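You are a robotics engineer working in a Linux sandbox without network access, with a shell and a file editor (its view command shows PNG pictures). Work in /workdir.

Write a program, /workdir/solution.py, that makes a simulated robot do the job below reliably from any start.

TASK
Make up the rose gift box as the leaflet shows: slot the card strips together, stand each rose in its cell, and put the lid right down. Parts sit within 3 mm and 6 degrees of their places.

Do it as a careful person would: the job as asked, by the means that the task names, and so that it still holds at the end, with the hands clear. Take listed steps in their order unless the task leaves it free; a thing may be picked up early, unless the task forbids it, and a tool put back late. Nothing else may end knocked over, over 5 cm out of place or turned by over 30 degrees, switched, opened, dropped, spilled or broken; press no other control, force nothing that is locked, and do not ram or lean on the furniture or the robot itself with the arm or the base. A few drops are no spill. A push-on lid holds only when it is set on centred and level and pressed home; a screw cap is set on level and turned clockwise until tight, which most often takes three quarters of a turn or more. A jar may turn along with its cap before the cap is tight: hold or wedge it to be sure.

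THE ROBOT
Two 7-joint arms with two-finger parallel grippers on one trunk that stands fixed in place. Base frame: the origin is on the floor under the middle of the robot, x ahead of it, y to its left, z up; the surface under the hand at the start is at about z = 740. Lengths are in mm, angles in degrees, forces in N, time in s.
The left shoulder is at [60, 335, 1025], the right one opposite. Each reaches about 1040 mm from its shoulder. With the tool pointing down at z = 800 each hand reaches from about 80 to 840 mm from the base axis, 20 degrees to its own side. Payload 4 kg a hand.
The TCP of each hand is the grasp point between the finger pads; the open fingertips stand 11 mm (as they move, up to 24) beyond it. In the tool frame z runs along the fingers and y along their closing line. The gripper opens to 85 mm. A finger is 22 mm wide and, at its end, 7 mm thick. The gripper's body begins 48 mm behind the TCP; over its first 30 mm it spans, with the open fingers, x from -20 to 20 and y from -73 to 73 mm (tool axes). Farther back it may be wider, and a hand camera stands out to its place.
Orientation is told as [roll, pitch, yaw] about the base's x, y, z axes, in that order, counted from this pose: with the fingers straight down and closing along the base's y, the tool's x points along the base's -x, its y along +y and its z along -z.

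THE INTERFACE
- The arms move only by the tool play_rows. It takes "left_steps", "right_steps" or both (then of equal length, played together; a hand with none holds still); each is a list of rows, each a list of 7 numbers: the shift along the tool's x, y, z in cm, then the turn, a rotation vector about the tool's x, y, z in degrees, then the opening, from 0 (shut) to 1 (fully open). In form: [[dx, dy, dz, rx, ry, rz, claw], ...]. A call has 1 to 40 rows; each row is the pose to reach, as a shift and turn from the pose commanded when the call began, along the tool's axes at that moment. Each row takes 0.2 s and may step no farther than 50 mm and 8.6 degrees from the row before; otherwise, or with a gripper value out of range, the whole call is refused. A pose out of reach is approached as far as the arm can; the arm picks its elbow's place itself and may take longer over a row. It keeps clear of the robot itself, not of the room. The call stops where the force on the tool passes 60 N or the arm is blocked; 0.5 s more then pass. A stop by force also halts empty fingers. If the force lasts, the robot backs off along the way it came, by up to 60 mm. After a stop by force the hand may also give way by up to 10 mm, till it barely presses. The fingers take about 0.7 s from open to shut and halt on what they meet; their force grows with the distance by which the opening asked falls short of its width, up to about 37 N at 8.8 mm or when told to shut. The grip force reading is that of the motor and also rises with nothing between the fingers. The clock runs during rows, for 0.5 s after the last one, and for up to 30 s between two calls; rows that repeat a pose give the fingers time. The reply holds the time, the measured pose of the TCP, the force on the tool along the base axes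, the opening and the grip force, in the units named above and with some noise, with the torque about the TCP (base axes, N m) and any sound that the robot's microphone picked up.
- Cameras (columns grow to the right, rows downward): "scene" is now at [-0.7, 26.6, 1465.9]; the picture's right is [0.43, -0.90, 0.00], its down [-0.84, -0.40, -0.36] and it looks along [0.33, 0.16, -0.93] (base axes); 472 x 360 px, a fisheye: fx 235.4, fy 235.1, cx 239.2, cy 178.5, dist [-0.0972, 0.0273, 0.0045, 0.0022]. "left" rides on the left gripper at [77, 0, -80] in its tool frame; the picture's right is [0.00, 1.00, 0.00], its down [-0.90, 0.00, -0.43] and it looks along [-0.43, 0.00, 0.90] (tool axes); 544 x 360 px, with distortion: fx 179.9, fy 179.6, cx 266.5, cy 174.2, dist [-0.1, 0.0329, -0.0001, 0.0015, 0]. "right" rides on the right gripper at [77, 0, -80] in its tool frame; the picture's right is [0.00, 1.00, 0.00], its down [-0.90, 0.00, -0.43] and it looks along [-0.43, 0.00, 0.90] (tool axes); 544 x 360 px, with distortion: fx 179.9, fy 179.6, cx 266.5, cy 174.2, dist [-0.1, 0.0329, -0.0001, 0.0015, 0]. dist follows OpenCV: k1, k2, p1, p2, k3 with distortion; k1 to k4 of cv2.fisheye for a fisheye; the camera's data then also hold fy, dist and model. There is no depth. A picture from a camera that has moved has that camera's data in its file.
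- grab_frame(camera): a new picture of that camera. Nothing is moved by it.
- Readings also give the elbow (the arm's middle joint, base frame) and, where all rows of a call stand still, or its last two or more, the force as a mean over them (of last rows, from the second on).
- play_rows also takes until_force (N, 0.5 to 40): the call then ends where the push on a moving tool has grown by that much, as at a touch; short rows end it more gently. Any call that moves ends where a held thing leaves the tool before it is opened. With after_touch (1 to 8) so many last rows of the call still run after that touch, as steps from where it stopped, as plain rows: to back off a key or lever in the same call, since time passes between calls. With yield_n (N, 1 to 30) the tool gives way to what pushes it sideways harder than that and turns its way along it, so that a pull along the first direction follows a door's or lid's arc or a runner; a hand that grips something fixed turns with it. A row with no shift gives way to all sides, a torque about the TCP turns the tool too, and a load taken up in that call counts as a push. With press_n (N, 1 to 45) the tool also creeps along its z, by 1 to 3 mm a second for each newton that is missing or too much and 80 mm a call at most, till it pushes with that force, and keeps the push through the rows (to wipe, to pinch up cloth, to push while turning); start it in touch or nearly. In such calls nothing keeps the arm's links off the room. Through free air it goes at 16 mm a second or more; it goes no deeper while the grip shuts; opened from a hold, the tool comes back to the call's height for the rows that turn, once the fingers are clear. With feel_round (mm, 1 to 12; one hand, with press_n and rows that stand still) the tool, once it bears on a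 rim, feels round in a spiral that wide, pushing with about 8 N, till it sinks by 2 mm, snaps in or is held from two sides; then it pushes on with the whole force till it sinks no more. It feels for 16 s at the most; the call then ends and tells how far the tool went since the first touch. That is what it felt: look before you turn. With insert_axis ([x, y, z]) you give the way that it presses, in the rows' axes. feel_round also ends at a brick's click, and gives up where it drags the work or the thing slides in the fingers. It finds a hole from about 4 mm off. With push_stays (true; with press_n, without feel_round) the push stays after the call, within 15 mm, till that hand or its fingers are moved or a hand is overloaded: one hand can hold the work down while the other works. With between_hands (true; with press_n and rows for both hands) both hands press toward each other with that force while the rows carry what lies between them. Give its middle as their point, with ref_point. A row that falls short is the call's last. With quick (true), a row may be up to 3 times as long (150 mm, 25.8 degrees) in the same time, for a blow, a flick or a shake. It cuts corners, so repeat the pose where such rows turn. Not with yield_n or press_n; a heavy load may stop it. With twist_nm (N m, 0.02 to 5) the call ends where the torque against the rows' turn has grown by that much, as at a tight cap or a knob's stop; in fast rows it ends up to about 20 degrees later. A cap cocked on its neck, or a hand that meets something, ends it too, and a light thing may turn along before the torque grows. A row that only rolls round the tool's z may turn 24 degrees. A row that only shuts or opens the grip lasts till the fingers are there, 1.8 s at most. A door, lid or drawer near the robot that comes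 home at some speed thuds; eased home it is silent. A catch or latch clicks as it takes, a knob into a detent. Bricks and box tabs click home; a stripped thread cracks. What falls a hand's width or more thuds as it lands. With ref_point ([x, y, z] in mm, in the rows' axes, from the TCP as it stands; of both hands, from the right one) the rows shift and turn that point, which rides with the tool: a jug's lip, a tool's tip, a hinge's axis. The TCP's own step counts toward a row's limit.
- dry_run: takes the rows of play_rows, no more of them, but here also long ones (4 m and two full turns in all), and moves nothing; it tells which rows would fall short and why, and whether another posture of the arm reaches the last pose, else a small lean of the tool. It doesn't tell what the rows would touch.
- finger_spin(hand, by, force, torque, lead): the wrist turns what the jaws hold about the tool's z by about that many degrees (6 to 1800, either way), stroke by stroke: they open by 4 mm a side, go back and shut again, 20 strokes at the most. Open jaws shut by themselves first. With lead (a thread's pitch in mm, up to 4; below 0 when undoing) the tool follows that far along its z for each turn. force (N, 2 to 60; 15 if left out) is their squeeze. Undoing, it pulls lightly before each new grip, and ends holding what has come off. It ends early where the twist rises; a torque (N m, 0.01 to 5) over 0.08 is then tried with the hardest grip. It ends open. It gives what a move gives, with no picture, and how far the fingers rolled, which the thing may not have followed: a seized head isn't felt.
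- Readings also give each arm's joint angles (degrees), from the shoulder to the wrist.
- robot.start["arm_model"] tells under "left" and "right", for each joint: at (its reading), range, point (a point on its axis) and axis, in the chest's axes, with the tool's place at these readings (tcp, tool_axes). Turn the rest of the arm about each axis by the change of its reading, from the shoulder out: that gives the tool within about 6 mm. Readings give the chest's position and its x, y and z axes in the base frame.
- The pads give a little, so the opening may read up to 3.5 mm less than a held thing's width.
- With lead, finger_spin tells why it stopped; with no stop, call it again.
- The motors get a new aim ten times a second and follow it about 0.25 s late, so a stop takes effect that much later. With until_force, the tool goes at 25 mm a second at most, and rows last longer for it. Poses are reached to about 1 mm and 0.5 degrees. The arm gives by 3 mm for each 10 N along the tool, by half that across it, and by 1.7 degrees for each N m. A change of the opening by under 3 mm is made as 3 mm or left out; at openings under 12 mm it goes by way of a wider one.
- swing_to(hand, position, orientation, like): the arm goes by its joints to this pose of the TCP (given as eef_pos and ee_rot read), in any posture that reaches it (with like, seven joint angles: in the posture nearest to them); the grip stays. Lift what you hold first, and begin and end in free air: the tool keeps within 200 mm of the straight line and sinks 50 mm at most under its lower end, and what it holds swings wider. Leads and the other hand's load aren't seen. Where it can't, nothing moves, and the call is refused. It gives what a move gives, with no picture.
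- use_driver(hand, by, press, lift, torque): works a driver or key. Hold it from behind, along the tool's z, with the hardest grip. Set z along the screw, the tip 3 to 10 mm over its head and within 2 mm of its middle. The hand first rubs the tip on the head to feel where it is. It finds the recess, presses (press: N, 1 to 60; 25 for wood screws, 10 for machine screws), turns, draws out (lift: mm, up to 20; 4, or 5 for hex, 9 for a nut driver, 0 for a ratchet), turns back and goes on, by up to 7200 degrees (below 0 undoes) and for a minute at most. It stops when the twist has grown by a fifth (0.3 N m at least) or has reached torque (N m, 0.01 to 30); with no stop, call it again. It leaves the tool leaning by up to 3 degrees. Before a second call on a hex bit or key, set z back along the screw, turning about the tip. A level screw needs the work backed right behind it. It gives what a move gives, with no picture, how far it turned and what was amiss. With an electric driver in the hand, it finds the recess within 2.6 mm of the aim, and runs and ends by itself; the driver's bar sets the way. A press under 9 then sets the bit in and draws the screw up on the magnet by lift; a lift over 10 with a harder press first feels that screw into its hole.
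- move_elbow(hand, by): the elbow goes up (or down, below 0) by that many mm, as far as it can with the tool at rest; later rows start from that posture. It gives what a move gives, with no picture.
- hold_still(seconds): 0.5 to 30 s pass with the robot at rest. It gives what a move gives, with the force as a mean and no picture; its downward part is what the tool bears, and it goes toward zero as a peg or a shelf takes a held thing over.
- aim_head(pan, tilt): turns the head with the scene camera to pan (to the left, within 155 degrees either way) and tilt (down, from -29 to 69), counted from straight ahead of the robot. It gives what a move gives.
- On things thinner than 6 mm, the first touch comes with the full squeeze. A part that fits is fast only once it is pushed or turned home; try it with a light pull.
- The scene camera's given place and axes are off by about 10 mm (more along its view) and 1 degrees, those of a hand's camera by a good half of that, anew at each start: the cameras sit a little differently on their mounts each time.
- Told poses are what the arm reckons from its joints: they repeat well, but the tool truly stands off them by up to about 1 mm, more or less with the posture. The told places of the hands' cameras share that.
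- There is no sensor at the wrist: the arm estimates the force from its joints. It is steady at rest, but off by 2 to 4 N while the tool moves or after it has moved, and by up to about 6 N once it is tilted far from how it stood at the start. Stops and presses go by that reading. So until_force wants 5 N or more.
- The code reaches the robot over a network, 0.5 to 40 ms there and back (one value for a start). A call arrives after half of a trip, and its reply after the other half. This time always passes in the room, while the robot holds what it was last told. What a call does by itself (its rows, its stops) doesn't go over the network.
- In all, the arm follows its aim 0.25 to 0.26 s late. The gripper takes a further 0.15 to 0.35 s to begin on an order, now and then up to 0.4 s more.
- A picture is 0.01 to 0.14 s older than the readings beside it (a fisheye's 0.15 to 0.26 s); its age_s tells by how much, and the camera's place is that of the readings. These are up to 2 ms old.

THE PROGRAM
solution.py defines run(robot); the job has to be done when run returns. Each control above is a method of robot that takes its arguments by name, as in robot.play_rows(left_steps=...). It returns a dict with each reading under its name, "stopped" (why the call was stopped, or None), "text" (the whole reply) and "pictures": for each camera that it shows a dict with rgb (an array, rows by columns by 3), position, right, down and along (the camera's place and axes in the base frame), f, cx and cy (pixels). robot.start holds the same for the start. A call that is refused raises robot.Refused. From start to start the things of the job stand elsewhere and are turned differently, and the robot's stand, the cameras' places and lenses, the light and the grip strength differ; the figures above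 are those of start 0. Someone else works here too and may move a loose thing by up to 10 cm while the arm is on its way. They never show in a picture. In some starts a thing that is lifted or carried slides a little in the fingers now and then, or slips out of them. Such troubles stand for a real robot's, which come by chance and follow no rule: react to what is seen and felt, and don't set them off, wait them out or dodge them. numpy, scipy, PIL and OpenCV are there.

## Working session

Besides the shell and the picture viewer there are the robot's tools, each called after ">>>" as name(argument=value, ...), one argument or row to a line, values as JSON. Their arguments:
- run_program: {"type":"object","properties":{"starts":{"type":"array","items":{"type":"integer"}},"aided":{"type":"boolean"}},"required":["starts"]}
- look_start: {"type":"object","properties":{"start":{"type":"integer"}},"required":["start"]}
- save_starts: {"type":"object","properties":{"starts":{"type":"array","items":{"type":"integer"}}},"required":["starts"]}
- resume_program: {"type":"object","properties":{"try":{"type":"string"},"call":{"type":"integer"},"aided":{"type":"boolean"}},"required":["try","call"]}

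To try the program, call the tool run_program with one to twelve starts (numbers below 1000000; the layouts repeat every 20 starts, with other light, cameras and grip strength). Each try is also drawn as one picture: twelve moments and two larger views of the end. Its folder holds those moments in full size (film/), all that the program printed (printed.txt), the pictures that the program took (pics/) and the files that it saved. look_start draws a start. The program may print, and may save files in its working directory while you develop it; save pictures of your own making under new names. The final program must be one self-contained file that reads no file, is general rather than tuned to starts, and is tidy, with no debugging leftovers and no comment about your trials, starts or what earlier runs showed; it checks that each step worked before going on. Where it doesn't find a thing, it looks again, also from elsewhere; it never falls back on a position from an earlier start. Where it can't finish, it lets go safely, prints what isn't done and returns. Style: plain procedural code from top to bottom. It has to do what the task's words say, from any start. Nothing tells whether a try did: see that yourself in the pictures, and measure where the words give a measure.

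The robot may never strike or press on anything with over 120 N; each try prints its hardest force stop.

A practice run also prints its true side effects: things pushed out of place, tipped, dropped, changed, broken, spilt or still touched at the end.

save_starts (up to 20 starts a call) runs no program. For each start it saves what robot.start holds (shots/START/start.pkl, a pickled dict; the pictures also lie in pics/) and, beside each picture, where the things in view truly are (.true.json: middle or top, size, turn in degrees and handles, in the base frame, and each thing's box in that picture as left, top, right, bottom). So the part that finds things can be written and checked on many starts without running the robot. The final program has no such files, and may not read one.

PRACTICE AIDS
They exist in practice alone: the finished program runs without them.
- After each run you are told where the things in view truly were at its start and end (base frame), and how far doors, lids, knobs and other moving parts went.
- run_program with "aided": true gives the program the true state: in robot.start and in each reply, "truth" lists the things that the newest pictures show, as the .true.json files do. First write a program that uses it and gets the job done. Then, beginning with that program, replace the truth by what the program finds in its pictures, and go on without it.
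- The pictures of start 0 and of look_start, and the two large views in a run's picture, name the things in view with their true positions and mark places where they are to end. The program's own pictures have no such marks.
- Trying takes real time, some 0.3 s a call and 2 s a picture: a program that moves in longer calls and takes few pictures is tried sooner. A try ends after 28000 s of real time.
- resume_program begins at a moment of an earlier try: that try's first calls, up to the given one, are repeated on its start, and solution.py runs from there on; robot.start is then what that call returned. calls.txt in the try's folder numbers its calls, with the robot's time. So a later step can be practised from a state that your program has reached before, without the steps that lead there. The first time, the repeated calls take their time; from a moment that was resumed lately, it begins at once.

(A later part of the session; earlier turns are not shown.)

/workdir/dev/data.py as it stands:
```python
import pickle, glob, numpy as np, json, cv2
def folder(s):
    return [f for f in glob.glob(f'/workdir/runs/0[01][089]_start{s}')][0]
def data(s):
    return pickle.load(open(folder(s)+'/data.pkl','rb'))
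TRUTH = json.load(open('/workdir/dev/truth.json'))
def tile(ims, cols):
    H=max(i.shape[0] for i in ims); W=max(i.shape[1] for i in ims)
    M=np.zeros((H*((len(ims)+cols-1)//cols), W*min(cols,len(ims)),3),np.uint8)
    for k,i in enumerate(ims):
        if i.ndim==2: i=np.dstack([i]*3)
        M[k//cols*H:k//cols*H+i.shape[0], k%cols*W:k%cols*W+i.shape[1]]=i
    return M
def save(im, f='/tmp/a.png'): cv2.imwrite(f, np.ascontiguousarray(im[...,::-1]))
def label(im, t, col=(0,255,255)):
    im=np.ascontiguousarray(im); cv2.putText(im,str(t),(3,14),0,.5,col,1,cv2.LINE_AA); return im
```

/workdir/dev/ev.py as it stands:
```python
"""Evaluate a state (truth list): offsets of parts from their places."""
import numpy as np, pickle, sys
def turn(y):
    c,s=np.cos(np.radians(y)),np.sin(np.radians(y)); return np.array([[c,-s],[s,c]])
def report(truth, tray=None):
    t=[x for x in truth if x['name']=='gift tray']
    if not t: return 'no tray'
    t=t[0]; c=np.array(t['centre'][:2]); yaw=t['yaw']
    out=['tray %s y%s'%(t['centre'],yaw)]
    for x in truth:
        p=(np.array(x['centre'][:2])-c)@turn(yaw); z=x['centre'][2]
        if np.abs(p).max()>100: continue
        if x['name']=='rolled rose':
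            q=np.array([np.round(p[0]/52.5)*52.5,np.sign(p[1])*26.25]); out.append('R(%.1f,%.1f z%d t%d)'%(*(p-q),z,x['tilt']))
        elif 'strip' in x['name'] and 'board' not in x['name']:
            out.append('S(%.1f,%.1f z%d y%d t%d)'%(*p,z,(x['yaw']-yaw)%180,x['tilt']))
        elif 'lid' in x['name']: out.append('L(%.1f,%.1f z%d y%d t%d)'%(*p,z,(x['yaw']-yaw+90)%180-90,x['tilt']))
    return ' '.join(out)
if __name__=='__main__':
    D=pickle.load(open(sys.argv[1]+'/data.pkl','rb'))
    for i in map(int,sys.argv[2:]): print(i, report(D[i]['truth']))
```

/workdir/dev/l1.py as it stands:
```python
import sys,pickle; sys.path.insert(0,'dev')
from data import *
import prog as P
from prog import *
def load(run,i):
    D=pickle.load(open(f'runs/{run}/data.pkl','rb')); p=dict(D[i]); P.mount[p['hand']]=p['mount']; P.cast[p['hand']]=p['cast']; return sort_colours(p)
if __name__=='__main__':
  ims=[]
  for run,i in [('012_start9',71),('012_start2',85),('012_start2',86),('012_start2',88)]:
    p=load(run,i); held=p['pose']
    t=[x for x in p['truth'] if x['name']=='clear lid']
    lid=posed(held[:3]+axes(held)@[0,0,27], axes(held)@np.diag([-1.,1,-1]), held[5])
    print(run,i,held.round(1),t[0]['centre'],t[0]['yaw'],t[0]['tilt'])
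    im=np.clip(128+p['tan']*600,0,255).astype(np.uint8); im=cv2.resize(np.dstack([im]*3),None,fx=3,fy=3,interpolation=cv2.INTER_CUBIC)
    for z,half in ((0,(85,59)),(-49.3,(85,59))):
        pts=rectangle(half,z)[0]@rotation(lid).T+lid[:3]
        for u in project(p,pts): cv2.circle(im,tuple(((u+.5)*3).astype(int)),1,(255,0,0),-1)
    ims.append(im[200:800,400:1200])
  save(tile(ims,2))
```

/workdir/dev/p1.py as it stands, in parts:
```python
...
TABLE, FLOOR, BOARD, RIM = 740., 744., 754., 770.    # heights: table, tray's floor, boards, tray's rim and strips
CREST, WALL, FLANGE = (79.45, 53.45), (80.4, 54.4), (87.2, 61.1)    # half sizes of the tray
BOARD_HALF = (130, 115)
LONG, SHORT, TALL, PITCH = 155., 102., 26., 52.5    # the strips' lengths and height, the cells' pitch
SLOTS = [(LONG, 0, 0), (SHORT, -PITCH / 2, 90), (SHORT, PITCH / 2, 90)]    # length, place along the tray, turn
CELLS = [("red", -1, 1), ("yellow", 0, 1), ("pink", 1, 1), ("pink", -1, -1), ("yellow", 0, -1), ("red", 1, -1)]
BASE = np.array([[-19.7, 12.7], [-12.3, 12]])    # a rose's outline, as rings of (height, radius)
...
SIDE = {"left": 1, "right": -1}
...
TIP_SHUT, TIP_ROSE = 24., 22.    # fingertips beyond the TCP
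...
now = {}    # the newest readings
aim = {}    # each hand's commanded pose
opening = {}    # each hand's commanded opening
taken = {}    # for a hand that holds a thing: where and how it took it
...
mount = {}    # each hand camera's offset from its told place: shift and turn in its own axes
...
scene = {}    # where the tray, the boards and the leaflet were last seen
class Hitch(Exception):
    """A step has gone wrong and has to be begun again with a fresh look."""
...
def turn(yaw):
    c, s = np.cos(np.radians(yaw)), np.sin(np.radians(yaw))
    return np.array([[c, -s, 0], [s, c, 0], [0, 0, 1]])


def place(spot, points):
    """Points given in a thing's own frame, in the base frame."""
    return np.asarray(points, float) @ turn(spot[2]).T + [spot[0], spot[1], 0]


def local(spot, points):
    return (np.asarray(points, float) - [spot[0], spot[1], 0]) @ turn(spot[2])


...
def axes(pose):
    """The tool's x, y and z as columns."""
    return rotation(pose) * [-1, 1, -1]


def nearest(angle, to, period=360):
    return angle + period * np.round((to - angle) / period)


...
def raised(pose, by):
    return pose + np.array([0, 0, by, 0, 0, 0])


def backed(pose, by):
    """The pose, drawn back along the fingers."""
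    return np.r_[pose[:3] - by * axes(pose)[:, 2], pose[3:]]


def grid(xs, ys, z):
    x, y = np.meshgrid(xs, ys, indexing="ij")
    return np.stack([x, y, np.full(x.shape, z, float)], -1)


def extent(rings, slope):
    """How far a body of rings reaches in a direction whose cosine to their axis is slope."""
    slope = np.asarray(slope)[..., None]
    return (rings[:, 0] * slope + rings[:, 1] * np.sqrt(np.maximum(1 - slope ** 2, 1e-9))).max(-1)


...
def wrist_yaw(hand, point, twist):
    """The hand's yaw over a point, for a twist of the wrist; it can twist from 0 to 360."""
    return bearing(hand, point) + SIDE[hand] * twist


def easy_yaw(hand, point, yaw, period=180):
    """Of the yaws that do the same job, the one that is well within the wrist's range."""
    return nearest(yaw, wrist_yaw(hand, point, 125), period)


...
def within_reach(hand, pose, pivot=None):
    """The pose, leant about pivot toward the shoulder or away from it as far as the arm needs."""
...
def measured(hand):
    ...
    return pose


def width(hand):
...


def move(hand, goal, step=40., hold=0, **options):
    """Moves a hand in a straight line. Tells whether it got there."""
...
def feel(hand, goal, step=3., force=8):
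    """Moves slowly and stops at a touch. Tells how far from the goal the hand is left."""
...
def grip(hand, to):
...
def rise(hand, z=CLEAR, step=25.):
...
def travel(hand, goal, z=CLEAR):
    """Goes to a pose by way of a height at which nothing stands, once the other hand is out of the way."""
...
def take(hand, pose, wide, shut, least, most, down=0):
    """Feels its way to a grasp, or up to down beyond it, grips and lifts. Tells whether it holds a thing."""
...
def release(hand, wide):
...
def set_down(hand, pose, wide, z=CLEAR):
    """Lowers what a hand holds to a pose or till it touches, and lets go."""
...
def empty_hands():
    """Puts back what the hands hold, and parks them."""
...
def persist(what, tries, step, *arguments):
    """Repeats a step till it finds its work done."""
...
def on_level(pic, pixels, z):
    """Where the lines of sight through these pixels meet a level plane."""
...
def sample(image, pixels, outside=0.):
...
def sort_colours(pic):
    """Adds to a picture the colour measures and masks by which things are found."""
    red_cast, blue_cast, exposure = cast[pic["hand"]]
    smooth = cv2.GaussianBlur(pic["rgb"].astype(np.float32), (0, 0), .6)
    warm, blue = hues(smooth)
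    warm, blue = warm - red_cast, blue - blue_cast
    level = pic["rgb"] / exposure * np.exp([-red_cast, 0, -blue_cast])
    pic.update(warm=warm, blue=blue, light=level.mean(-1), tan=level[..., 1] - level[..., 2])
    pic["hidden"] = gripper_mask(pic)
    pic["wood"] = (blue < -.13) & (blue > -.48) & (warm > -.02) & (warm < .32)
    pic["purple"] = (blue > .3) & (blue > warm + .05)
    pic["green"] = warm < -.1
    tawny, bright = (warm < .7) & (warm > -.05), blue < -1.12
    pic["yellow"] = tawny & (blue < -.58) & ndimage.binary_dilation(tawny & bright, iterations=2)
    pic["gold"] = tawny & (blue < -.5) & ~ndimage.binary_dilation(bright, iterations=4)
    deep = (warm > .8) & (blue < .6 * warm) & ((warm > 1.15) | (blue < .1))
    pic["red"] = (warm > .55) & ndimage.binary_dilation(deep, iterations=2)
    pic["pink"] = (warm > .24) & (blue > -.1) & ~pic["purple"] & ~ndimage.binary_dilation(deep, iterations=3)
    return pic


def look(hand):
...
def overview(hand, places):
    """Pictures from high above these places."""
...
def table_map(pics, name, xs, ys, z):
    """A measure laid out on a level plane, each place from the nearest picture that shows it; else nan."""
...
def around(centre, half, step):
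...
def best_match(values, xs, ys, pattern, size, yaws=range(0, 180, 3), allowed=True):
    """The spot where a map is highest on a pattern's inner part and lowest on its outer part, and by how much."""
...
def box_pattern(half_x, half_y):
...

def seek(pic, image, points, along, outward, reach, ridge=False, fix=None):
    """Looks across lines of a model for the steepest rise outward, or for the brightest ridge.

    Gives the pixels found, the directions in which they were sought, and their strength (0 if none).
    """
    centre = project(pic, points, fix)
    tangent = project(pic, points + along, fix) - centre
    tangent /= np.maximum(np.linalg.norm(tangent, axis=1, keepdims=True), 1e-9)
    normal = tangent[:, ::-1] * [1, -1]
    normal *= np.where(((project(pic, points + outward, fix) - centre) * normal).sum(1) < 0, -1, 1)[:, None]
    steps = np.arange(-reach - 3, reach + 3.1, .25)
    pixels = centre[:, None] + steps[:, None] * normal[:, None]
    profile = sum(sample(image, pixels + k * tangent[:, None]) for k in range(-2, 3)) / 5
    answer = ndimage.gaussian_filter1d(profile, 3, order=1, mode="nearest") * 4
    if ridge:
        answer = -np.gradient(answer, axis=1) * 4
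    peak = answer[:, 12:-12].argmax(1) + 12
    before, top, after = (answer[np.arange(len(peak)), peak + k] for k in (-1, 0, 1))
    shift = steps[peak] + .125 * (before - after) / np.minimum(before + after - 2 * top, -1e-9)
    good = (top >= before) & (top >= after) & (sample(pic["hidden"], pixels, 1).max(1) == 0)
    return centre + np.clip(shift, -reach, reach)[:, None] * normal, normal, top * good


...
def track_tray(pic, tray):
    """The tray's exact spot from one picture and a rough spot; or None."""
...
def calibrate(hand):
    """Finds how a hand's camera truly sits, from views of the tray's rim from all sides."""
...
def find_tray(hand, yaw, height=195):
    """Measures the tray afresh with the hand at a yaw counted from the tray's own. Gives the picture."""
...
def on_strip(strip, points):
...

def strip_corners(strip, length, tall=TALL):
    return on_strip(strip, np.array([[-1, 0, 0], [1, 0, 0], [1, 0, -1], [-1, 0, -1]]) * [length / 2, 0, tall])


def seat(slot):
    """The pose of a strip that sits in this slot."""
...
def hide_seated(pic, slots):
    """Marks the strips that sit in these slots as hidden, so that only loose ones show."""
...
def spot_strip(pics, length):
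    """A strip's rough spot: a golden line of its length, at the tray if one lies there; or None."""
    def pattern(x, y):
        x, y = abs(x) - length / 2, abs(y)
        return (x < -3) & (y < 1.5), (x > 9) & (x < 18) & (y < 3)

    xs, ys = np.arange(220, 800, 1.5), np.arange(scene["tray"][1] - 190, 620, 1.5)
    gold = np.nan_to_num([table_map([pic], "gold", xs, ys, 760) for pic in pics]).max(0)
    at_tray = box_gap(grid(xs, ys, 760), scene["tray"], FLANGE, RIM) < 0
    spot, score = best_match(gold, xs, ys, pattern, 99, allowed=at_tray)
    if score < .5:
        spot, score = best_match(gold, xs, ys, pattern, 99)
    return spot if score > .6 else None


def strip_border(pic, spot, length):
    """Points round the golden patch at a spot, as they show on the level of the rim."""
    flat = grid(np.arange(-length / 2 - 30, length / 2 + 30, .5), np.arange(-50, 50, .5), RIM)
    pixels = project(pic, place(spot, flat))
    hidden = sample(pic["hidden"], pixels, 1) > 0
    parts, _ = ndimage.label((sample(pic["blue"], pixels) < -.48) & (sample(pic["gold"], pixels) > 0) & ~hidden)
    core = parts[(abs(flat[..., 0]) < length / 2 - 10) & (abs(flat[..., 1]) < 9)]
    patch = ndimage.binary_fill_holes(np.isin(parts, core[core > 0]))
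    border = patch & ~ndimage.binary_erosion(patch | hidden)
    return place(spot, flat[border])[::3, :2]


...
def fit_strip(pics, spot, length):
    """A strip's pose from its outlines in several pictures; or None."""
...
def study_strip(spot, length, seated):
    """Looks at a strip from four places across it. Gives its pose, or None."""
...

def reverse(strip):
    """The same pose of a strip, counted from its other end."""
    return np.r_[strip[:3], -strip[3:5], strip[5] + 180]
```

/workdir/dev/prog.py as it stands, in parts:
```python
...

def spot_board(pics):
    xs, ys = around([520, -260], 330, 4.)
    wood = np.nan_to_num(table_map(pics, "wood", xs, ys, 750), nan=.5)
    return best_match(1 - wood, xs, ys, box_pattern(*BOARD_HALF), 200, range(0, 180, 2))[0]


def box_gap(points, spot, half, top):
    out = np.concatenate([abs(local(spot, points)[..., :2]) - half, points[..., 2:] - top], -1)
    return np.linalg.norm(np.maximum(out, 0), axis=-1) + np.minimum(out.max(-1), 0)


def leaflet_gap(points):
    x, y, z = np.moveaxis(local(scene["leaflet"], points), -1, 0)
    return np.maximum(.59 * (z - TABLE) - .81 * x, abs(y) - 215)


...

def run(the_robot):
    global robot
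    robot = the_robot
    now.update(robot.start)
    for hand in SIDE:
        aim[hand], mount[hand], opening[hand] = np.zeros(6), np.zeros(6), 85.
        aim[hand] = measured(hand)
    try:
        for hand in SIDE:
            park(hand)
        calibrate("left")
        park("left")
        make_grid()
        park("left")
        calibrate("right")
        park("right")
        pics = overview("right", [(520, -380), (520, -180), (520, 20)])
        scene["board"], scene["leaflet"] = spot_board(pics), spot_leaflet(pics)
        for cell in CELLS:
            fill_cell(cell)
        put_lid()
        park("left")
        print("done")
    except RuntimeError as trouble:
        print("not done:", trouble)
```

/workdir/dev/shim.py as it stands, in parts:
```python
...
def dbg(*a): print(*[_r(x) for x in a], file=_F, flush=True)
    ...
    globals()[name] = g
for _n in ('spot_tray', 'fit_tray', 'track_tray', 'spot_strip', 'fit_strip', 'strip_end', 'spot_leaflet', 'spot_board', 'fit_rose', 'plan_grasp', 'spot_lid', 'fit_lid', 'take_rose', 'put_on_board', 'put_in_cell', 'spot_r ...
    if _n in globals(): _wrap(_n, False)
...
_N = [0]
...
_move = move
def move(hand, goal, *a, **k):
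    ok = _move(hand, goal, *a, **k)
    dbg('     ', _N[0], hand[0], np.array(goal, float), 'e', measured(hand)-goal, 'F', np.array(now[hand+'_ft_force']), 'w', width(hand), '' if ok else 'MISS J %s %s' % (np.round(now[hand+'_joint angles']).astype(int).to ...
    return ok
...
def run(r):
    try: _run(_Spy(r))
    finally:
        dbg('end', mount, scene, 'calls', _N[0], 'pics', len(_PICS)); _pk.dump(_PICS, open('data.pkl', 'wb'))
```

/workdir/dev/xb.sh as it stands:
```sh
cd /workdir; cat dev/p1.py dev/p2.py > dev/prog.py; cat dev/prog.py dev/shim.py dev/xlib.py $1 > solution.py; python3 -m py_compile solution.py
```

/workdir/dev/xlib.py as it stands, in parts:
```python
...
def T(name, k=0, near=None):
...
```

View /tmp/a.png

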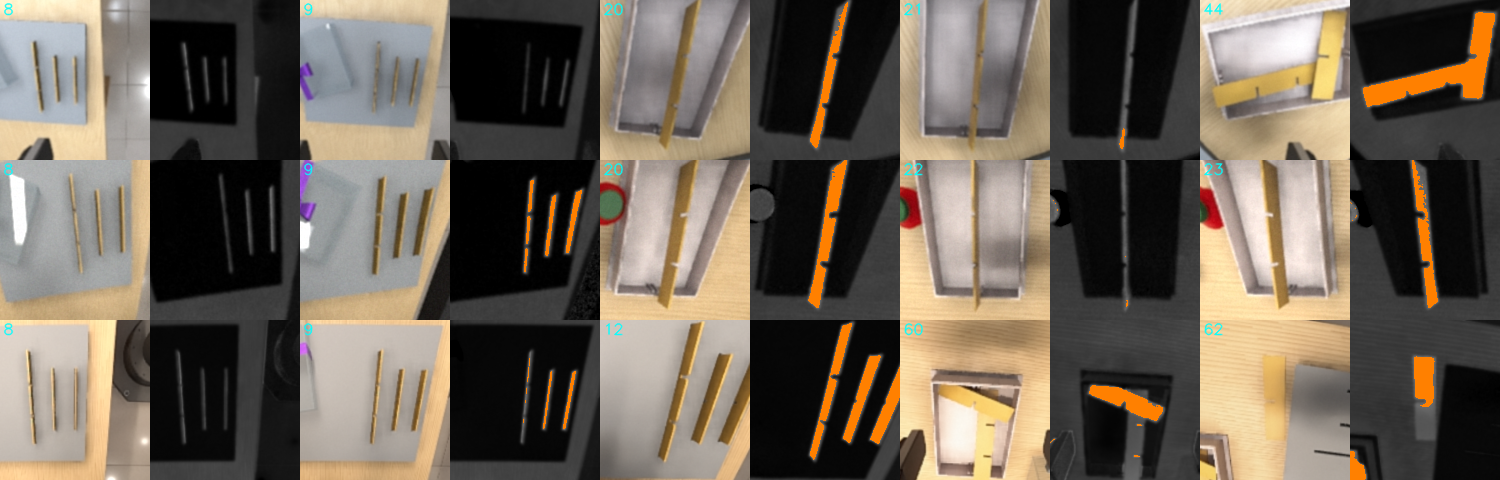

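```bash
cd /workdir && cat > /tmp/g.py <<'E'
import sys; sys.path.insert(0,'dev')
from l1 import *
def gold(p):
    blue=np.minimum(p['blue'],0); warm=p['warm']
    low,high=ndimage.minimum_filter(blue,7),ndimage.maximum_filter(blue,7)
    line=ndimage.minimum_filter(high,7)-blue>.15
    g=(blue<-.39)|(low<-.39)&(2*blue<low+high)|line
    return g&(warm<.7)&(warm>-.05)&~ndimage.binary_dilation(blue<-1.12,iterations=4)
if __name__=='__main__':
  ims=[]
  for run,i in (('017_start1',8),('017_start1',21),('017_start1',44),('017_start5',8),('017_start5',22),('017_start2',62),('017_start2',10),('013_start7',7),('013_start0',7)):
    p=load(run,i); b=p['rgb'].copy(); b[gold(p)]=(0,0,255)
    print(run,i,np.percentile(p['blue'][(p['blue']<-.1)&(p['warm']>0)&(p['light']>.5)],[.5,2,5,50,95]).round(2))
    ims.append(label(b[:280,40:500],i))
  save(tile(ims,3))
E
python3 /tmp/g.py
```

```text
017_start1 8 [-0.31 -0.3  -0.29 -0.25 -0.13]
017_start1 21 [-0.43 -0.32 -0.31 -0.28 -0.13]
017_start1 44 [-0.73 -0.62 -0.32 -0.26 -0.16]
017_start5 8 [-0.35 -0.34 -0.33 -0.31 -0.13]
017_start5 22 [-0.39 -0.34 -0.33 -0.29 -0.13]
017_start2 62 [-0.63 -0.5  -0.34 -0.28 -0.11]
017_start2 10 [-0.63 -0.35 -0.33 -0.24 -0.1 ]
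013_start7 7 [-0.34 -0.33 -0.32 -0.27 -0.14]
013_start0 7 [-0.34 -0.32 -0.32 -0.27 -0.15]
```

View /tmp/a.png

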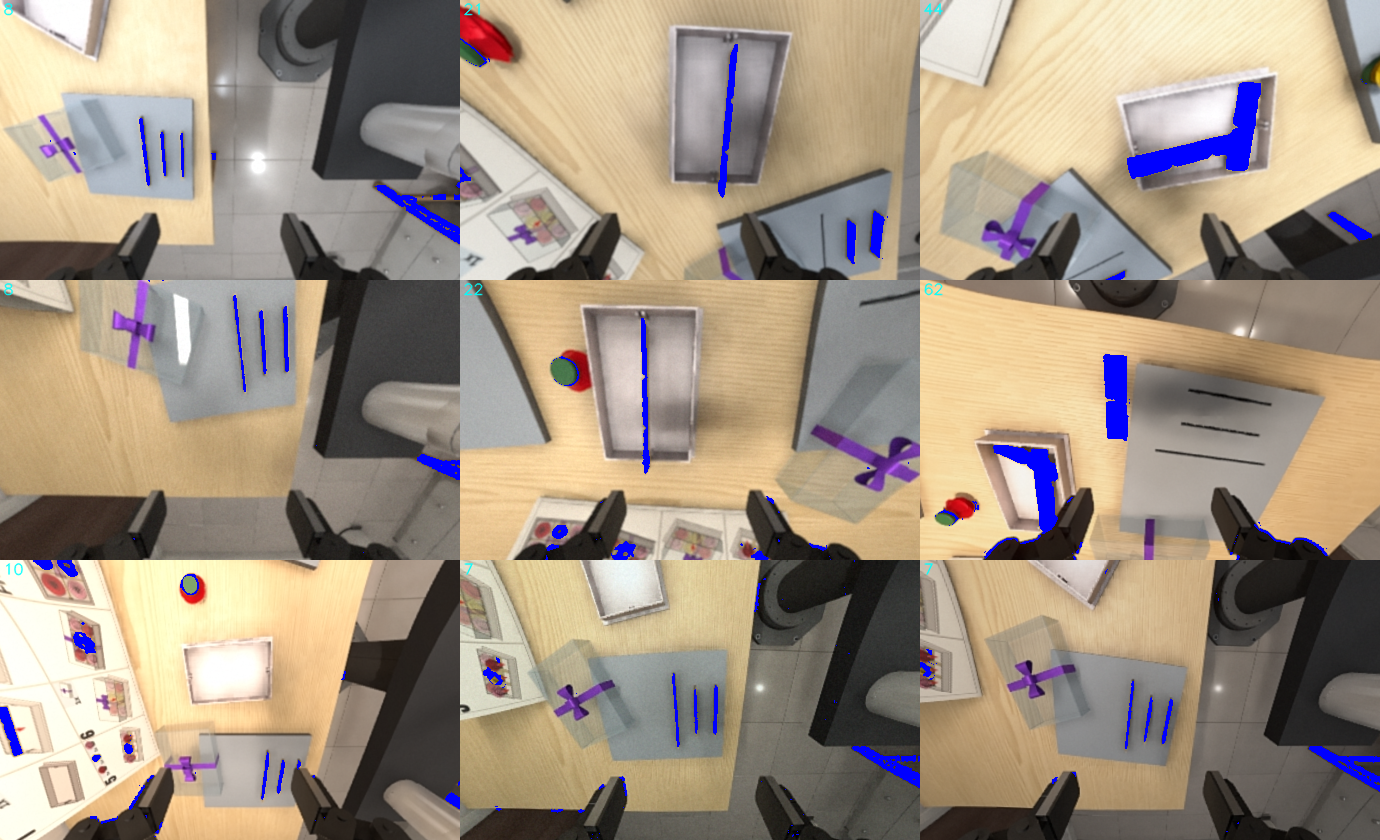

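```bash
cd /workdir && cat > dev/ed.py <<'E'
class F:
    def __init__(s,p): s.p=p; s.s=open(p).read()
    def rep(s,a,b):
        assert s.s.count(a)==1,(s.s.count(a),a); s.s=s.s.replace(a,b); s.w()
    def cut(s,a,b,new):
        i=s.s.index(a); j=s.s.index(b,i) if b else len(s.s); s.s=s.s[:i]+new+s.s[j:]; s.w()
    def w(s): open(s.p,'w').write(s.s)
E
python3 - <<'E'
import sys; sys.path.insert(0,'/workdir/dev')
from ed import F
f=F('dev/p1.py')
f.rep('''    pic["gold"] = tawny & (blue < -.5) & ~ndimage.binary_dilation(bright, iterations=4)
''','''    dull = np.minimum(blue, 0)
    low, high = ndimage.minimum_filter(dull, 7), ndimage.maximum_filter(dull, 7)
    golden = (dull < -.39) | (low < -.39) & (2 * dull < low + high) | (dull < ndimage.minimum_filter(high, 7) - .15)
    pic["gold"] = tawny & golden & ~ndimage.binary_dilation(bright, iterations=4)
''')
f.rep('''    gold = np.nan_to_num([table_map([pic], "gold", xs, ys, 760) for pic in pics]).max(0)
''','''    maps = np.array([table_map([pic], "gold", xs, ys, 760) for pic in pics])
    gold = np.nansum(maps, 0) / np.maximum((maps >= 0).sum(0), 2)
''')
f.rep('''(sample(pic["blue"], pixels) < -.48) & (sample(pic["gold"], pixels) > 0) & ~hidden''','''(sample(pic["gold"], pixels) > .5) & ~hidden''')
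E
cat dev/p1.py dev/p2.py > dev/prog.py
cat > dev/s1.py <<'E'
import sys,time; sys.path.insert(0,'dev')
from l1 import *
np.set_printoptions(suppress=True,precision=1,linewidth=200)
bm=P.best_match
def bm2(*a,**k):
    r=bm(*a,**k); SC.append(round(float(r[1]),2)); return r
P.best_match=bm2
for run,cases in (('017_start1',(8,16,24,32,40,56)),('017_start2',(8,16,32,40,48,56)),('017_start5',(8,16,24,32))):
    D=pickle.load(open(f'runs/{run}/data.pkl','rb'))
    for n in cases:
        L=LONG if n<30 else SHORT
        pics=[load(run,i) for i in range(n,n+8)]; P.scene.update(pics[0]['scene']); SC=[]
        spot=spot_strip(pics[:4],L)
        mid=np.mean([p['pose'][:3]+axes(p['pose'])@[47,0,0] for p in pics[5:7]],0)
        ts=[x for x in pics[5]['truth'] if x['name']==('long' if L==LONG else 'short')+' card strip']; t=min(ts,key=lambda x:np.linalg.norm(x['centre'][:2]-mid[:2]))
        t0=time.time(); s=fit_strip(pics[4:],np.r_[t['centre'][:2],t['yaw']]+[2,-2,2],L)
        if s is None: print(run,n,t['centre'],'spot',spot,SC,None); continue
        e=(on_strip(s,[0,0,-13])-t['centre'])@turn(t['yaw'])
        print(run[4:],n,t['centre'],t['yaw'],t['tilt'],'spot',spot,SC,'err',e,s[3:5],round(nearest(s[5]-t['yaw'],0,180),1),'%.1fs'%(time.time()-t0))
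E
python3 dev/s1.py
```

```text
start1 8 [566.0, 391.0, 757.0] -94.0 0 spot [487.  393.8  87. ] [0.0, 0.62] err [ 2.1  0.  -0.7] [1.3 0.1] -0.2 0.6s
start1 16 [649.0, 118.0, 771.0] -119.0 10 spot [655.  120.8  57. ] [0.69] err [-0.1 -1.   0.4] [ 1.6 10.3] -0.1 0.6s
start1 24 [649.0, 118.0, 771.0] -119.0 10 spot [655.  120.8  57. ] [0.67] err [ 0.1 -1.   0.6] [ 1.3 10.3] -0.2 0.7s
start1 32 [487.0, 396.0, 757.0] -94.0 0 spot [637.   93.8  60. ] [0.68] err [ 0.4 -1.2 -0.5] [0.9 0.3] -0.2 0.7s
017_start1 40 [622.0, 61.0, 755.0] spot [623.5  99.8  78. ] [0.99] None
start1 56 [517.0, 219.0, 741.0] 20.0 90 spot [619.   96.8  75. ] [0.99] err [-0.5 -0.1  1.2] [93.9  0.2] -0.4 0.3s
start2 8 [478.0, 252.0, 757.0] -90.0 0 spot [479.5 252.   90. ] [0.0, 0.97] err [ 0.7  0.6 -1.6] [1.1 0.4] -0.2 0.6s
start2 16 [580.0, 4.0, 771.0] -176.0 10 spot None [0.56] err [-1.   1.1 -0.5] [ 1.1 10.2] 0.5 0.7s
start2 32 [397.0, 252.0, 757.0] -90.0 0 spot [439. 252.  90.] [0.39, 0.93] err [ 0.2  1.4 -1.3] [0.8 0.4] -0.1 0.4s
start2 40 [519.0, -3.0, 755.0] -102.0 82 spot [520.   -4.5  69. ] [1.0] err [-0.1  0.6 -0.8] [85.9  9.2] -0.6 0.7s
017_start2 48 [515.0, -4.0, 755.0] spot [518.5  -4.5  66. ] [1.0] None
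start2 56 [422.0, 116.0, 741.0] -174.0 90 spot [514.  -6.  72.] [1.0] err [-0.2  0.8  0.3] [84.6 -0.1] -0.3 0.3s
start5 8 [375.0, 234.0, 757.0] -82.0 0 spot [374.5 230.7  99. ] [0.08, 0.67] err [-1.5 -1.3 -0.6] [0.7 0.4] 0.3 0.7s
start5 16 [493.0, -53.0, 771.0] -179.0 10 spot [496.  -51.3   3. ] [0.74] err [ 0.5  0.3 -0.2] [ 0.6 10.4] -0.1 0.6s
start5 24 [493.0, -53.0, 771.0] -179.0 10 spot [499.  -51.3   3. ] [0.83] err [ 0.7  0.3 -0.2] [ 0.6 10.3] -0.0 0.6s
start5 32 [295.0, 222.0, 757.0] -82.0 0 spot [463.  -52.8   0. ] [0.75] err [-1.2 -0.4 -0.4] [0.5 0.5] 0.2 0.5s
```

```bash
cd /workdir && tail -7 runs/017_start1/log.txt | cut -c1-260; grep -n " l \[422" runs/017_start2/log.txt | tail -6 | cut -c1-250;  grep -n " l \[6[12]" runs/017_start1/log.txt | tail -22 | grep -v "e \[.*w 8[45]" | cut -c1-250 | tail -6; grep -B1 -A3 "w 26" runs/016_start1/log.txt | head -12 | cut -c1-200; python3 -c "
import pickle
s=pickle.load(open('shots/0/start.pkl','rb'))
m=s['arm_model']['left']; print([j['range'] for j in m['joints']] if 'joints' in m else m)"
```

```text
   fit_strip -> [520.7, 208.6, 738.6, 98.4, 1.7, 20.3]
      184 l [517.0, 219.0, 850.0, 0.0, 0.0, 200.0] e [-0.1, 0.3, -1.5, 0.1, 0.3, -0.2] F [1.2, -1.5, 1.9] w 34.4 
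      185 l [517.0, 219.0, 803.0, 0.0, 0.0, 200.0] e [0.1, 0.6, -1.0, 0.1, 0.3, -0.4] F [0.9, -1.9, 0.9] w 34.4 
      186 l [517.0, 219.0, 768.0, 0.0, 0.0, 200.0] e [0.8, 0.8, -1.1, 0.1, 0.3, -0.4] F [1.0, -1.6, 1.6] w 34.4 
      187 l [517.0, 219.0, 759.0, 0.0, 0.0, 200.0] e [0.6, 0.9, 4.0, 0.1, 0.3, -0.4] F [1.6, -1.3, 2.7] w 34.4 MISS J [26, 44, 19, 102, -22, 37, -13] stopped in row 6 (left hand): the force on the tool changed by as much
      188 l [517.0, 219.0, 759.0, 0.0, 0.0, 200.0] e [0.7, 0.7, 4.0, 0.1, 0.2, 0.1] F [1.4, -1.8, 2.5] w 34.4 MISS J [26, 44, 20, 102, -23, 37, -14] stopped in row 3 (left hand): the force on the tool changed by as much
end {'left': [5.2, -3.3, -8.6, -0.4, 0.1, 0.1], 'right': [0.0, 0.0, 0.0, 0.0, 0.0, 0.0]} {'tray': [647.2, 108.3, 61.0]} calls 189 pics 64
205:      186 l [422.0, 116.0, 768.0, 0.0, 0.0, 6.0] e [0.5, -0.7, 9.2, 0.3, -0.1, 0.3] F [0.4, -0.1, 1.8] w 34.4 MISS J [14, 41, -25, 110, 30, 35, 116] stopped in row 11 (left hand): the force on the tool changed by as muc
206:      187 l [422.0, 116.0, 768.0, 0.0, 0.0, 6.0] e [0.1, -1.0, 9.2, 0.3, -0.3, 0.4] F [-0.9, 0.1, 2.0] w 34.4 MISS J [14, 41, -25, 110, 30, 35, 115] stopped in row 3 (left hand): the force on the tool changed by as much
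207:      188 l [422.0, 116.0, 759.0, 0.0, 0.0, 6.0] e [0.1, -1.0, 18.4, -0.2, -0.3, -0.1] F [-0.2, -0.2, 1.6] w 34.4 MISS J [13, 41, -26, 111, 30, 35, 116] stopped in row 4 (left hand): the force on the tool changed by as much
208:      189 l [422.0, 116.0, 759.0, 0.0, 0.0, 6.0] e [0.0, -1.2, 18.9, -0.2, -0.3, -0.1] F [-0.7, 0.0, 1.7] w 34.4 MISS J [13, 41, -26, 110, 30, 35, 116] stopped in row 3 (left hand): the force on the tool changed by as much
209:      190 l [422.0, 116.0, 803.0, 0.0, 0.0, 6.0] e [-0.5, 1.4, 0.3, -0.2, 0.1, 0.0] F [-0.1, 0.4, -1.8] w 34.4 
210:      191 l [422.0, 116.0, 950.0, 0.0, 0.0, 6.0] e [-0.3, 0.4, 0.1, -0.2, 0.2, -0.1] F [-1.2, 0.2, 0.2] w 34.4 
149:      134 l [622.0, 61.0, 782.0, 0.0, 0.0, 138.0] e [0.4, 0.0, 9.9, 0.1, 0.0, 0.1] F [0.9, -1.3, 3.6] w 34.4 MISS J [26, 56, 2, 63, -2, 60, 18] stopped in row 12 (left hand): the force on the tool changed by as muc
150:      135 l [622.0, 61.0, 782.0, 0.0, 0.0, 138.0] e [-0.2, 0.2, 0.9, 0.1, -0.1, 0.1] F [2.6, -0.7, 2.5] w 34.0 MISS J [26, 57, 2, 64, -2, 59, 18] stopped in row 4 (left hand): the force on the tool changed by as much
151:      136 l [622.0, 61.0, 773.0, 0.0, 0.0, 138.0] e [-0.2, 0.3, 9.7, 0.1, -0.1, 0.1] F [2.1, -0.6, 2.4] w 34.4 MISS J [26, 57, 2, 64, -2, 59, 18] stopped in row 4 (left hand): the force on the tool changed by as much
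152:      137 l [622.0, 61.0, 773.0, 0.0, 0.0, 138.0] e [-0.2, 0.4, 9.8, 0.1, -0.1, 0.1] F [1.9, -0.6, 2.3] w 34.4 MISS J [26, 57, 2, 64, -2, 59, 18] stopped in row 5 (left hand): the force on the tool changed by as much
153:      138 l [622.0, 61.0, 817.0, 0.0, 0.0, 138.0] e [-1.1, 0.0, -0.5, -0.3, 0.3, -0.4] F [1.6, -1.8, 0.6] w 34.0 
154:      139 l [622.0, 61.0, 950.0, 0.0, 0.0, 138.0] e [-1.3, 0.4, -1.1, -0.3, 0.3, -0.4] F [-0.6, -1.3, 1.4] w 34.0 
      16 l [515.0, 170.0, 759.0, 0.0, 0.0, 86.0] e [0.0, 0.2, 4.3, -0.1, 0.0, 0.0] F [0.7, 0.3, 2.9] w 34.0 MISS J [13, 45, -10, 99, 12, 37, 64] stopped in row 3 (left hand): the force on the tool cha
      17 l [515.0, 170.2, 763.3, -0.1, 0.0, 86.0] e [0.2, -0.1, 0.7, 0.1, 0.0, 0.0] F [0.8, 0.6, 4.2] w 26.0  H:long car[0, 0, 23] y180 t90
      18 l [515.0, 170.0, 823.0, 0.0, 0.0, 86.0] e [-0.3, -0.4, 0.0, 0.0, 0.0, 0.0] F [1.0, -0.8, 1.1] w 26.0  H:long car[1, 0, 23] y180 t90
      19 l [482.2, 482.2, 828.0, 0.0, 0.0, 176.0] e [0.3, 0.4, -0.6, -0.2, 0.0, 0.1] F [1.4, -2.4, 1.0] w 26.0  H:long car[1, 1, 22] y180 t90
      20 l [482.2, 482.2, 784.0, 0.0, 0.0, 176.0] e [-0.4, 0.2, -1.0, -0.3, -0.1, 0.1] F [-1.0, -0.3, 0.5] w 26.0  H:long car[0, 1, 23] y180 t90
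      21 l [482.2, 482.2, 777.0, 0.0, 0.0, 176.0] e [-0.3, 0.1, 0.9, -0.2, -0.1, 0.1] F [-1.5, 0.4, 3.6] w 26.0  H:long car[0, 0, 23] y180 t90
      22 l [482.2, 482.2, 777.0, 0.0, 0.0, 176.0] e [-0.5, 0.0, 0.0, -0.2, -0.1, 0.1] F [-0.3, 0.6, 1.5] w 34.8 
      23 l [482.2, 482.2, 848.0, 0.0, 0.0, 176.0] e [-0.3, -0.4, 0.2, -0.3, 0.0, 0.1] F [1.0, -1.2, 1.3] w 34.8 
    pic 1 call 24
--
      53 l [515.0, 170.0, 759.0, 0.0, 0.0, 86.0] e [-0.3, 0.7, 3.8, 0.2, 0.0, -0.1] F [1.6, -0.9, 2.0] w 34.0 MISS J [13, 45, -9, 98, 10, 37, 66] stopped in row 3 (left hand): the force on the tool ch
      54 l [514.7, 170.7, 762.8, 0.2, 0.0, 85.9] e [-0.1, 0.0, 1.0, -0.1, 0.0, 0.0] F [2.7, -1.2, 3.8] w 26.0  H:short ca[1, 1, 23] y180 t90
{'at': [-2.0, 19.57, -21.15, 79.54, 7.0, 82.15, 161.01], 'range': [[-175.0, 175.0], [-126.0, 126.0], [-175.0, 175.0], [2.0, 145.0], [-175.0, 175.0], [-117.0, 117.0], [-175.0, 175.0]], 'point': [[60.0, 330.0, -128.4], [59.8, 335.4, 0.0], [130.0, 344.2, 198.2], [198.5, 340.6, 397.2], [391.8, 267.4, 369.6], [490.9, 233.1, 355.2], [491.0, 232.9, 187.8]], 'axis': [[0.0, 0.0, -1.0], [-0.0349, 0.9994, 0.0], [0.3347, 0.0117, 0.9422], [0.3072, 0.9439, -0.1208], [0.9368, -0.3223, -0.1361], [0.3253, 0.9456, -0.0001], [0.0005, -0.0002, -1.0]], 'slides': [False, False, False, False, False, False, False], 'tcp': [491.0, 232.9, 45.7], 'tool_axes': [[-1.0, 0.0, -0.0005], [0.0, 1.0, -0.0002], [0.0005, -0.0002, -1.0]]}
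```

```bash
cd /workdir && python3 - <<'E'
import sys; sys.path.insert(0,'/workdir/dev')
from ed import F
f=F('dev/p1.py')
f.rep('''CELLS = [''','''AHEAD = {LONG: 8, SHORT: 32}    # a strip is held this far from its middle, with the camera over its rear end
CELLS = [''')
f.rep('''    maps = np.array([table_map([pic], "gold", xs, ys, 760) for pic in pics])
    gold = np.nansum(maps, 0) / np.maximum((maps >= 0).sum(0), 2)
''','''    maps = np.array([table_map([pic], "gold", xs, ys, 760) for pic in pics])
    gold = ndimage.maximum_filter(np.nan_to_num(maps), (1, 3, 3)).sum(0) / np.maximum((maps >= 0).sum(0), 2)
''')
f.rep('''    if score < .5:
        spot, score = best_match(gold, xs, ys, pattern, 99)
    return spot if score > .6 else None
''','''    if score < .55:
        spot, score = best_match(gold, xs, ys, pattern, 99)
    return spot if score >= .55 else None
''')
f.rep('''def seek(pic, image''','''def spot_board(pics, side):
    """The spot of the board on this side of the tray, with its x pointing away from the robot."""
    xs, ys = around([520, 290 * side], 330, 2.)
    wood = np.nan_to_num(table_map(pics, "wood", xs, ys, 750), nan=.5)
    return best_match(1 - wood, xs, ys, box_pattern(*BOARD_HALF), 200, range(-44, 45))[0]


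def seek(pic, image''')
f.rep('''def extent(rings''','''def box_gap(points, spot, half, top):
    """How far points are outside a level box; below 0 inside it."""
    out = np.concatenate([abs(local(spot, points)[..., :2]) - half, points[..., 2:] - top], -1)
    return np.linalg.norm(np.maximum(out, 0), axis=-1) + np.minimum(out.max(-1), 0)


def extent(rings''')
f.rep('''def strip_corners(''','''def reverse(strip):
    """The same pose of a strip, counted from its other end."""
    return np.r_[strip[:3], -strip[3:5], strip[5] + 180]


def strip_corners(''')
f.cut('def reverse(strip):\n    """The same pose of a strip, counted from its other end."""\n    return np.r_[strip[:3], -strip[3:5], strip[5] + 180]\n\n\ndef strip_corners(','def strip_corners(','@@R')
f.cut('def reverse(strip):',None,'''def search_strip(attempt, length, seated):
    """Looks for a loose strip all over its board and the tray. Gives its pose, or None."""
    dx, dy = ((0, 0), (-50, 60), (30, -60))[attempt % 3]
    y = scene["tray"][1] + 40
    pics = overview("left", np.array([(400, 350), (570, 350), (570, y), (400, y)]) + [dx, dy])
    scene["rack"] = spot_board(pics, 1)
    spot = spot_strip([hide_seated(pic, seated) for pic in pics], length)
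    return None if spot is None else study_strip(spot, length, seated)


def sits(strip, slot):
    """Whether a strip stands right down in this slot."""
    x, y, z = local(seat(slot)[[0, 1, 5]], on_strip(strip, np.outer([-.5, .5], [slot[0], 0, 0]))).T
    return abs(x.mean()) < 4 and abs(y).max() < 2.5 and abs(z - RIM).max() < 3.5 and abs(strip[3]) < 12


def both_ways(strip):
    """A strip's pose counted from either end, as far as the wrist turns there; the easier one first."""
    ways = [np.r_[way[:5], easy_yaw("left", way, way[5], 360)] for way in (strip, reverse(strip))]
    ways.sort(key=lambda way: abs(way[5] - wrist_yaw("left", way, 125)))
    return [way for way in ways if way[5] > wrist_yaw("left", way, 25)]


def take_strip(strip, length):
    """Takes a standing strip by its faces wherever the fingers get in. Tells how far from its middle, or None."""
    for ahead in (AHEAD[length], length / 2 - 16, 16 - AHEAD[length] / 2):
        for way in both_ways(strip):
            angles = np.where(abs(way[3:5]) < [4, 1.5], 0, np.clip(way[3:5], -30, 30))
            pose = backed(np.r_[on_strip(way, [ahead, 0, -11]), angles, way[5]], TIP_SHUT)
            if take("left", within_reach("left", pose, on_strip(way, [ahead, 0, -11])), 20, 0, 1, 5):
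                return ahead
    return None


def rest_strip(ahead):
    """Stands the held strip on a free lane of its board, to take it afresh. Gives its spot there."""
    rack = scene["rack"]
    spot = np.r_[place(rack, [-95, 85, 0])[:2], rack[2] + 180]
    set_down("left", np.r_[place(spot, [ahead, 0, BOARD + 11 + TIP_SHUT]), 0, 0, spot[2]], 14)
    return spot


def pinch_strip(strip, length):
    """Takes a lying strip gently by its edges. Tells how far from its middle, and the side of its top; or None."""
    for ahead in (0, length / 2 - 22):
        for way in both_ways(strip):
            side = -np.sign(way[3])
            angles = np.array([way[3] + 90 * side, way[4]])
            angles = np.where(abs(angles) < [9, 3], 0, np.clip(angles, -30, 30))
            pose = backed(np.r_[on_strip(way, [ahead, 0, -TALL / 2]), angles, way[5]], TIP_SHUT - 2)
            if take("left", pose, 35, 24.3, 25.2, 29, down=5):
                return ahead, side
    return None


def stand_up(strip, length):
    """Lays a lying strip over its board's edge, takes it there by its faces and stands it up. Gives its spot."""
    pinch = pinch_strip(strip, length)
    if pinch is None:
        return None
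    (ahead, side), rack = pinch, scene["rack"]
    set_down("left", np.r_[place(rack, [-120 - ahead, 85, BOARD + 22]), 0, 0, rack[2] + 180], 35)
    pose = backed(np.r_[place(rack, [-152, 85, BOARD + 1.5]), -55 * side, 0, rack[2] + 180], TIP_SHUT)
    return rest_strip(32) if take("left", pose, 18, 0, 1, 5) else np.r_[place(rack, [-120, 85, 0])[:2], rack[2]]


def draw_free(strip, length, seated):
    """Draws a strip that the fingers can't get round away from the walls beside it. Gives its spot."""
    middle = on_strip(strip, [0, 0, -TALL / 2])
    spot, shifts = np.r_[middle[:2], both_ways(strip)[0][5]], np.arange(-24, 25, 3)
    points = place(spot, grid([-length / 4, 0, length / 4], shifts, 0))
    walls = [(scene["tray"], WALL), (scene["rack"], BOARD_HALF)] + [(seat(slot)[[0, 1, 5]], (slot[0] / 2, 0))
                                                                   for slot in seated]
    room = np.min([abs(box_gap(points, *wall, RIM)) for wall in walls], (0, 1))
    shift = place([0, 0, spot[2]], [0, shifts[(np.minimum(room, 30) - abs(shifts) / 20).argmax()], 0])
    pose = np.r_[middle + [0, 0, TIP_SHUT], 0, 0, spot[2]]
    opening["left"] = 0
    travel("left", raised(pose, 30))
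    feel("left", raised(pose, -5), 2, 6)
    move("left", aim["left"] + np.r_[shift, 0, 0, 0], 2, press_n=3)
    rise("left", step=10)
    return spot + shift


def strip_end(pic, pose, length):
    """How far ahead of its middle a hand at this pose truly holds a strip, from where its rear end shows."""
    spot, z = pose[[0, 1, 5]], pose[2] - TIP_SHUT + 11
    way, end = turn(spot[2]), place(spot, [[-AHEAD[length] - length / 2, 0, z]])
    pixel, _, strength = seek(pic, -pic["tan"], end, way[:, 1], -way[:, 0], 12)
    ahead = -local(spot, on_level(pic, pixel, z))[0, 0] - .5 - length / 2
    return ahead if strength[0] > .012 else AHEAD[length]


def insert_strip(slot, aside):
    """Lowers the held strip into its slot, that far aside of its aim. Tells whether it went in and was let go."""
    def over_slot(ahead):
        spot = np.r_[seat(slot)[:2], easy_yaw("left", scene["tray"], seat(slot)[5])]
        return within_reach("left", np.r_[place(spot, [ahead, 0, RIM - 11 + TIP_SHUT]) + shift, 0, 0, spot[2]])

    pic = find_tray("left", slot[2])
    shift = turn(scene["tray"][2]) @ [*aside, 0]
    pose = over_slot(strip_end(pic, pic["pose"], slot[0]))
    move("left", raised(pose, 50))
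    move("left", raised(pose, 34), 5, hold=1)
    pic = look("left")
    tray = track_tray(pic, scene["tray"])
    if tray is None:
        return False
    scene["tray"] = tray
    pose = over_slot(strip_end(pic, pic["pose"], slot[0]))
    move("left", raised(pose, 30), 5, hold=1)
    if feel("left", raised(pose, -2), 2) > 20:
        return False
    release("left", 14)
    return True


def slot_strip(attempt, count):
    """Gets the next strip into its slot from wherever it stands or lies. Tells whether it is seen to sit there."""
    slot, seated = SLOTS[count], SLOTS[:count]
    length, strip = slot[0], None
    if attempt:
        find_tray("left", slot[2])
        strip = study_strip(seat(slot)[[0, 1, 5]], length, seated)
    if strip is None:
        strip = search_strip(attempt, length, seated)
    for aside in ((0, 0), (0, 0), (.8, .8), (-.8, -.8), (0, 0)):
        if strip is None or sits(strip, slot):
            break
        spot = None
        if abs(strip[3]) > 50:
            spot = stand_up(strip, length)
        elif (ahead := take_strip(strip, length)) == AHEAD[length] and insert_strip(slot, aside):
            find_tray("left", slot[2])
            spot = seat(slot)[[0, 1, 5]]
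        elif ahead is not None:
            spot = rest_strip(ahead)
        strip = study_strip(draw_free(strip, length, seated) if spot is None else spot, length, seated)
    return strip is not None and sits(strip, slot)
''')
f.rep('@@R','''def reverse(strip):
    """The same pose of a strip, counted from its other end."""
    return np.r_[strip[:3], -strip[3:5], strip[5] + 180]


''')
g=F('dev/p2.py')
g.cut('def spot_board(','def leaflet_gap','')
g.cut('def run(the_robot)',None,'''def run(the_robot):
    global robot
    robot = the_robot
    now.update(robot.start)
    for hand in SIDE:
        aim[hand], mount[hand], opening[hand] = np.zeros(6), np.zeros(6), 85.
        aim[hand] = measured(hand)
    try:
        empty_hands()
        calibrate("left")
        for count in range(3):
            persist("slotting a card strip", 6, slot_strip, count)
        empty_hands()
    except Hitch as hitch:
        print("not done:", hitch)
''')
h=F('dev/shim.py')
h.rep("'spot_roses'):","'spot_roses', 'sits', 'stand_up', 'take_strip', 'pinch_strip', 'draw_free', 'insert_strip', 'rest_strip', 'rose_offset'):")
h.rep('''    ok = _move(hand, goal, *a, **k)
''','''    try: ok = _move(hand, goal, *a, **k)
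    except Hitch as e:
        dbg('      HITCH', _N[0], hand[0], np.array(goal, float), measured(hand), 'w', width(hand), str(e)[:90]); raise
''')
h.rep('''_pk.dump(_PICS, open('data.pkl', 'wb'))''','''_pk.dump(_PICS, open('data.pkl', 'wb')); _pk.dump(robot.truth, open('last.pkl', 'wb'))''')
E
cat dev/p1.py dev/p2.py > dev/prog.py; grep -c "def reverse" dev/p1.py
cat > /tmp/b.py <<'E'
import sys; sys.path.insert(0,'dev')
from l1 import *
np.set_printoptions(suppress=True,precision=1)
for run in ('017_start1','017_start2','017_start5'):
    for n in (8,32):
        pics=[load(run,i) for i in range(n,n+4)]
        t=[x for p in pics for x in p['truth'] if x['name']=='card strip board'][0]
        print(spot_board(pics,1)-[*t['centre'][:2],t['yaw']+90])
E
python3 /tmp/b.py; python3 dev/s1.py | cut -c1-120 | sed 's/err.*//'
```

```text
1
[ 2. -1.  0.]
[2. 1. 0.]
[ 4. -2.  0.]
[3. 0. 0.]
[0. 0. 0.]
[0. 0. 0.]
start1 8 [566.0, 391.0, 757.0] -94.0 0 spot [566.5 390.8  84. ] [0.0, 0.76] 
start1 16 [649.0, 118.0, 771.0] -119.0 10 spot [653.5 120.8  57. ] [0.86] 
start1 24 [649.0, 118.0, 771.0] -119.0 10 spot [655.  122.3  57. ] [0.83] 
start1 32 [487.0, 396.0, 757.0] -94.0 0 spot [637.   93.8  63. ] [0.81] 
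017_start1 40 [622.0, 61.0, 755.0] spot [622.   95.3  81. ] [1.01] None
start1 56 [517.0, 219.0, 741.0] 20.0 90 spot [619.   89.3  81. ] [1.01] 
start2 8 [478.0, 252.0, 757.0] -90.0 0 spot [479.5 252.   90. ] [0.01, 1.0] 
start2 16 [580.0, 4.0, 771.0] -176.0 10 spot [580.    4.5   6. ] [0.67] 
start2 32 [397.0, 252.0, 757.0] -90.0 0 spot [439. 252.  90.] [0.53, 0.99] 
start2 40 [519.0, -3.0, 755.0] -102.0 82 spot [520.  -6.  66.] [1.0] 
017_start2 48 [515.0, -4.0, 755.0] spot [515.5  -6.   66. ] [1.0] None
start2 56 [422.0, 116.0, 741.0] -174.0 90 spot [515.5  -6.   66. ] [1.0] 
start5 8 [375.0, 234.0, 757.0] -82.0 0 spot [374.5 232.2  99. ] [0.12, 0.72] 
start5 16 [493.0, -53.0, 771.0] -179.0 10 spot [496.  -51.3   3. ] [0.86] 
start5 24 [493.0, -53.0, 771.0] -179.0 10 spot [499.  -51.3   3. ] [0.95] 
start5 32 [295.0, 222.0, 757.0] -82.0 0 spot [464.5 -52.8 177. ] [0.78] 
```

```bash
cd /workdir && cat > dev/x4.py <<'E'
_RNG = [None]; _DONE = set()
_ins = insert_strip
def insert_strip(slot, aside):
    if slot in _DONE: return _ins(slot, aside)
    _DONE.add(slot); g = _RNG[0]; tr = scene['tray']
    kind = g.integers(3)
    if kind == 0: p = [*place(tr, [slot[1] + g.normal() * 12, g.normal() * 12, g.uniform(825, 860)]), g.normal() * 5, 0, tr[2] + slot[2] + g.normal() * 8]
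    elif kind == 1: p = [*place(tr, [g.normal() * 30, g.normal() * 20, 870]), g.normal() * 15, 0, g.uniform(0, 180)]
    else:
        k = g.uniform(.1, .8); p = [*(aim['left'][:2] * k + tr[:2] * (1 - k)), 880, g.normal() * 15, 0, aim['left'][5] + g.normal() * 20]
    p = np.array(p, float); p[5] = easy_yaw('left', p, p[5])
    travel('left', p); del taken['left']; grip('left', 30); look('left')
    t = T('long card' if slot[0] == LONG else 'short card', 0, p)
    raise Hitch('DROP k%d %s t%d' % (kind, local(tr, t['centre']).round().astype(int).tolist(), t['tilt']))
_run0 = _run
def _run(r):
    _RNG[0] = np.random.default_rng(int(abs(r.start['left_eef_pos'][0]) * 10))
    _run0(r)
E
cat > dev/res.py <<'E'
import sys,glob,pickle,re; sys.path.insert(0,'dev')
from ev import report
for d in sorted(glob.glob('runs/%s_start*'%sys.argv[1]),key=lambda d:int(d.split('start')[1])):
    try: D=pickle.load(open(d+'/data.pkl','rb'))
    except Exception: print(d,'no data'); continue
    last=[p for p in D if p['truth'] and any(t['name']=='gift tray' for t in p['truth'])]
    print(d[5:],len(D),'pics',report(last[-1]['truth']) if last else '')
E
sh dev/xb.sh dev/x4.py
```

```text
(no output)
```

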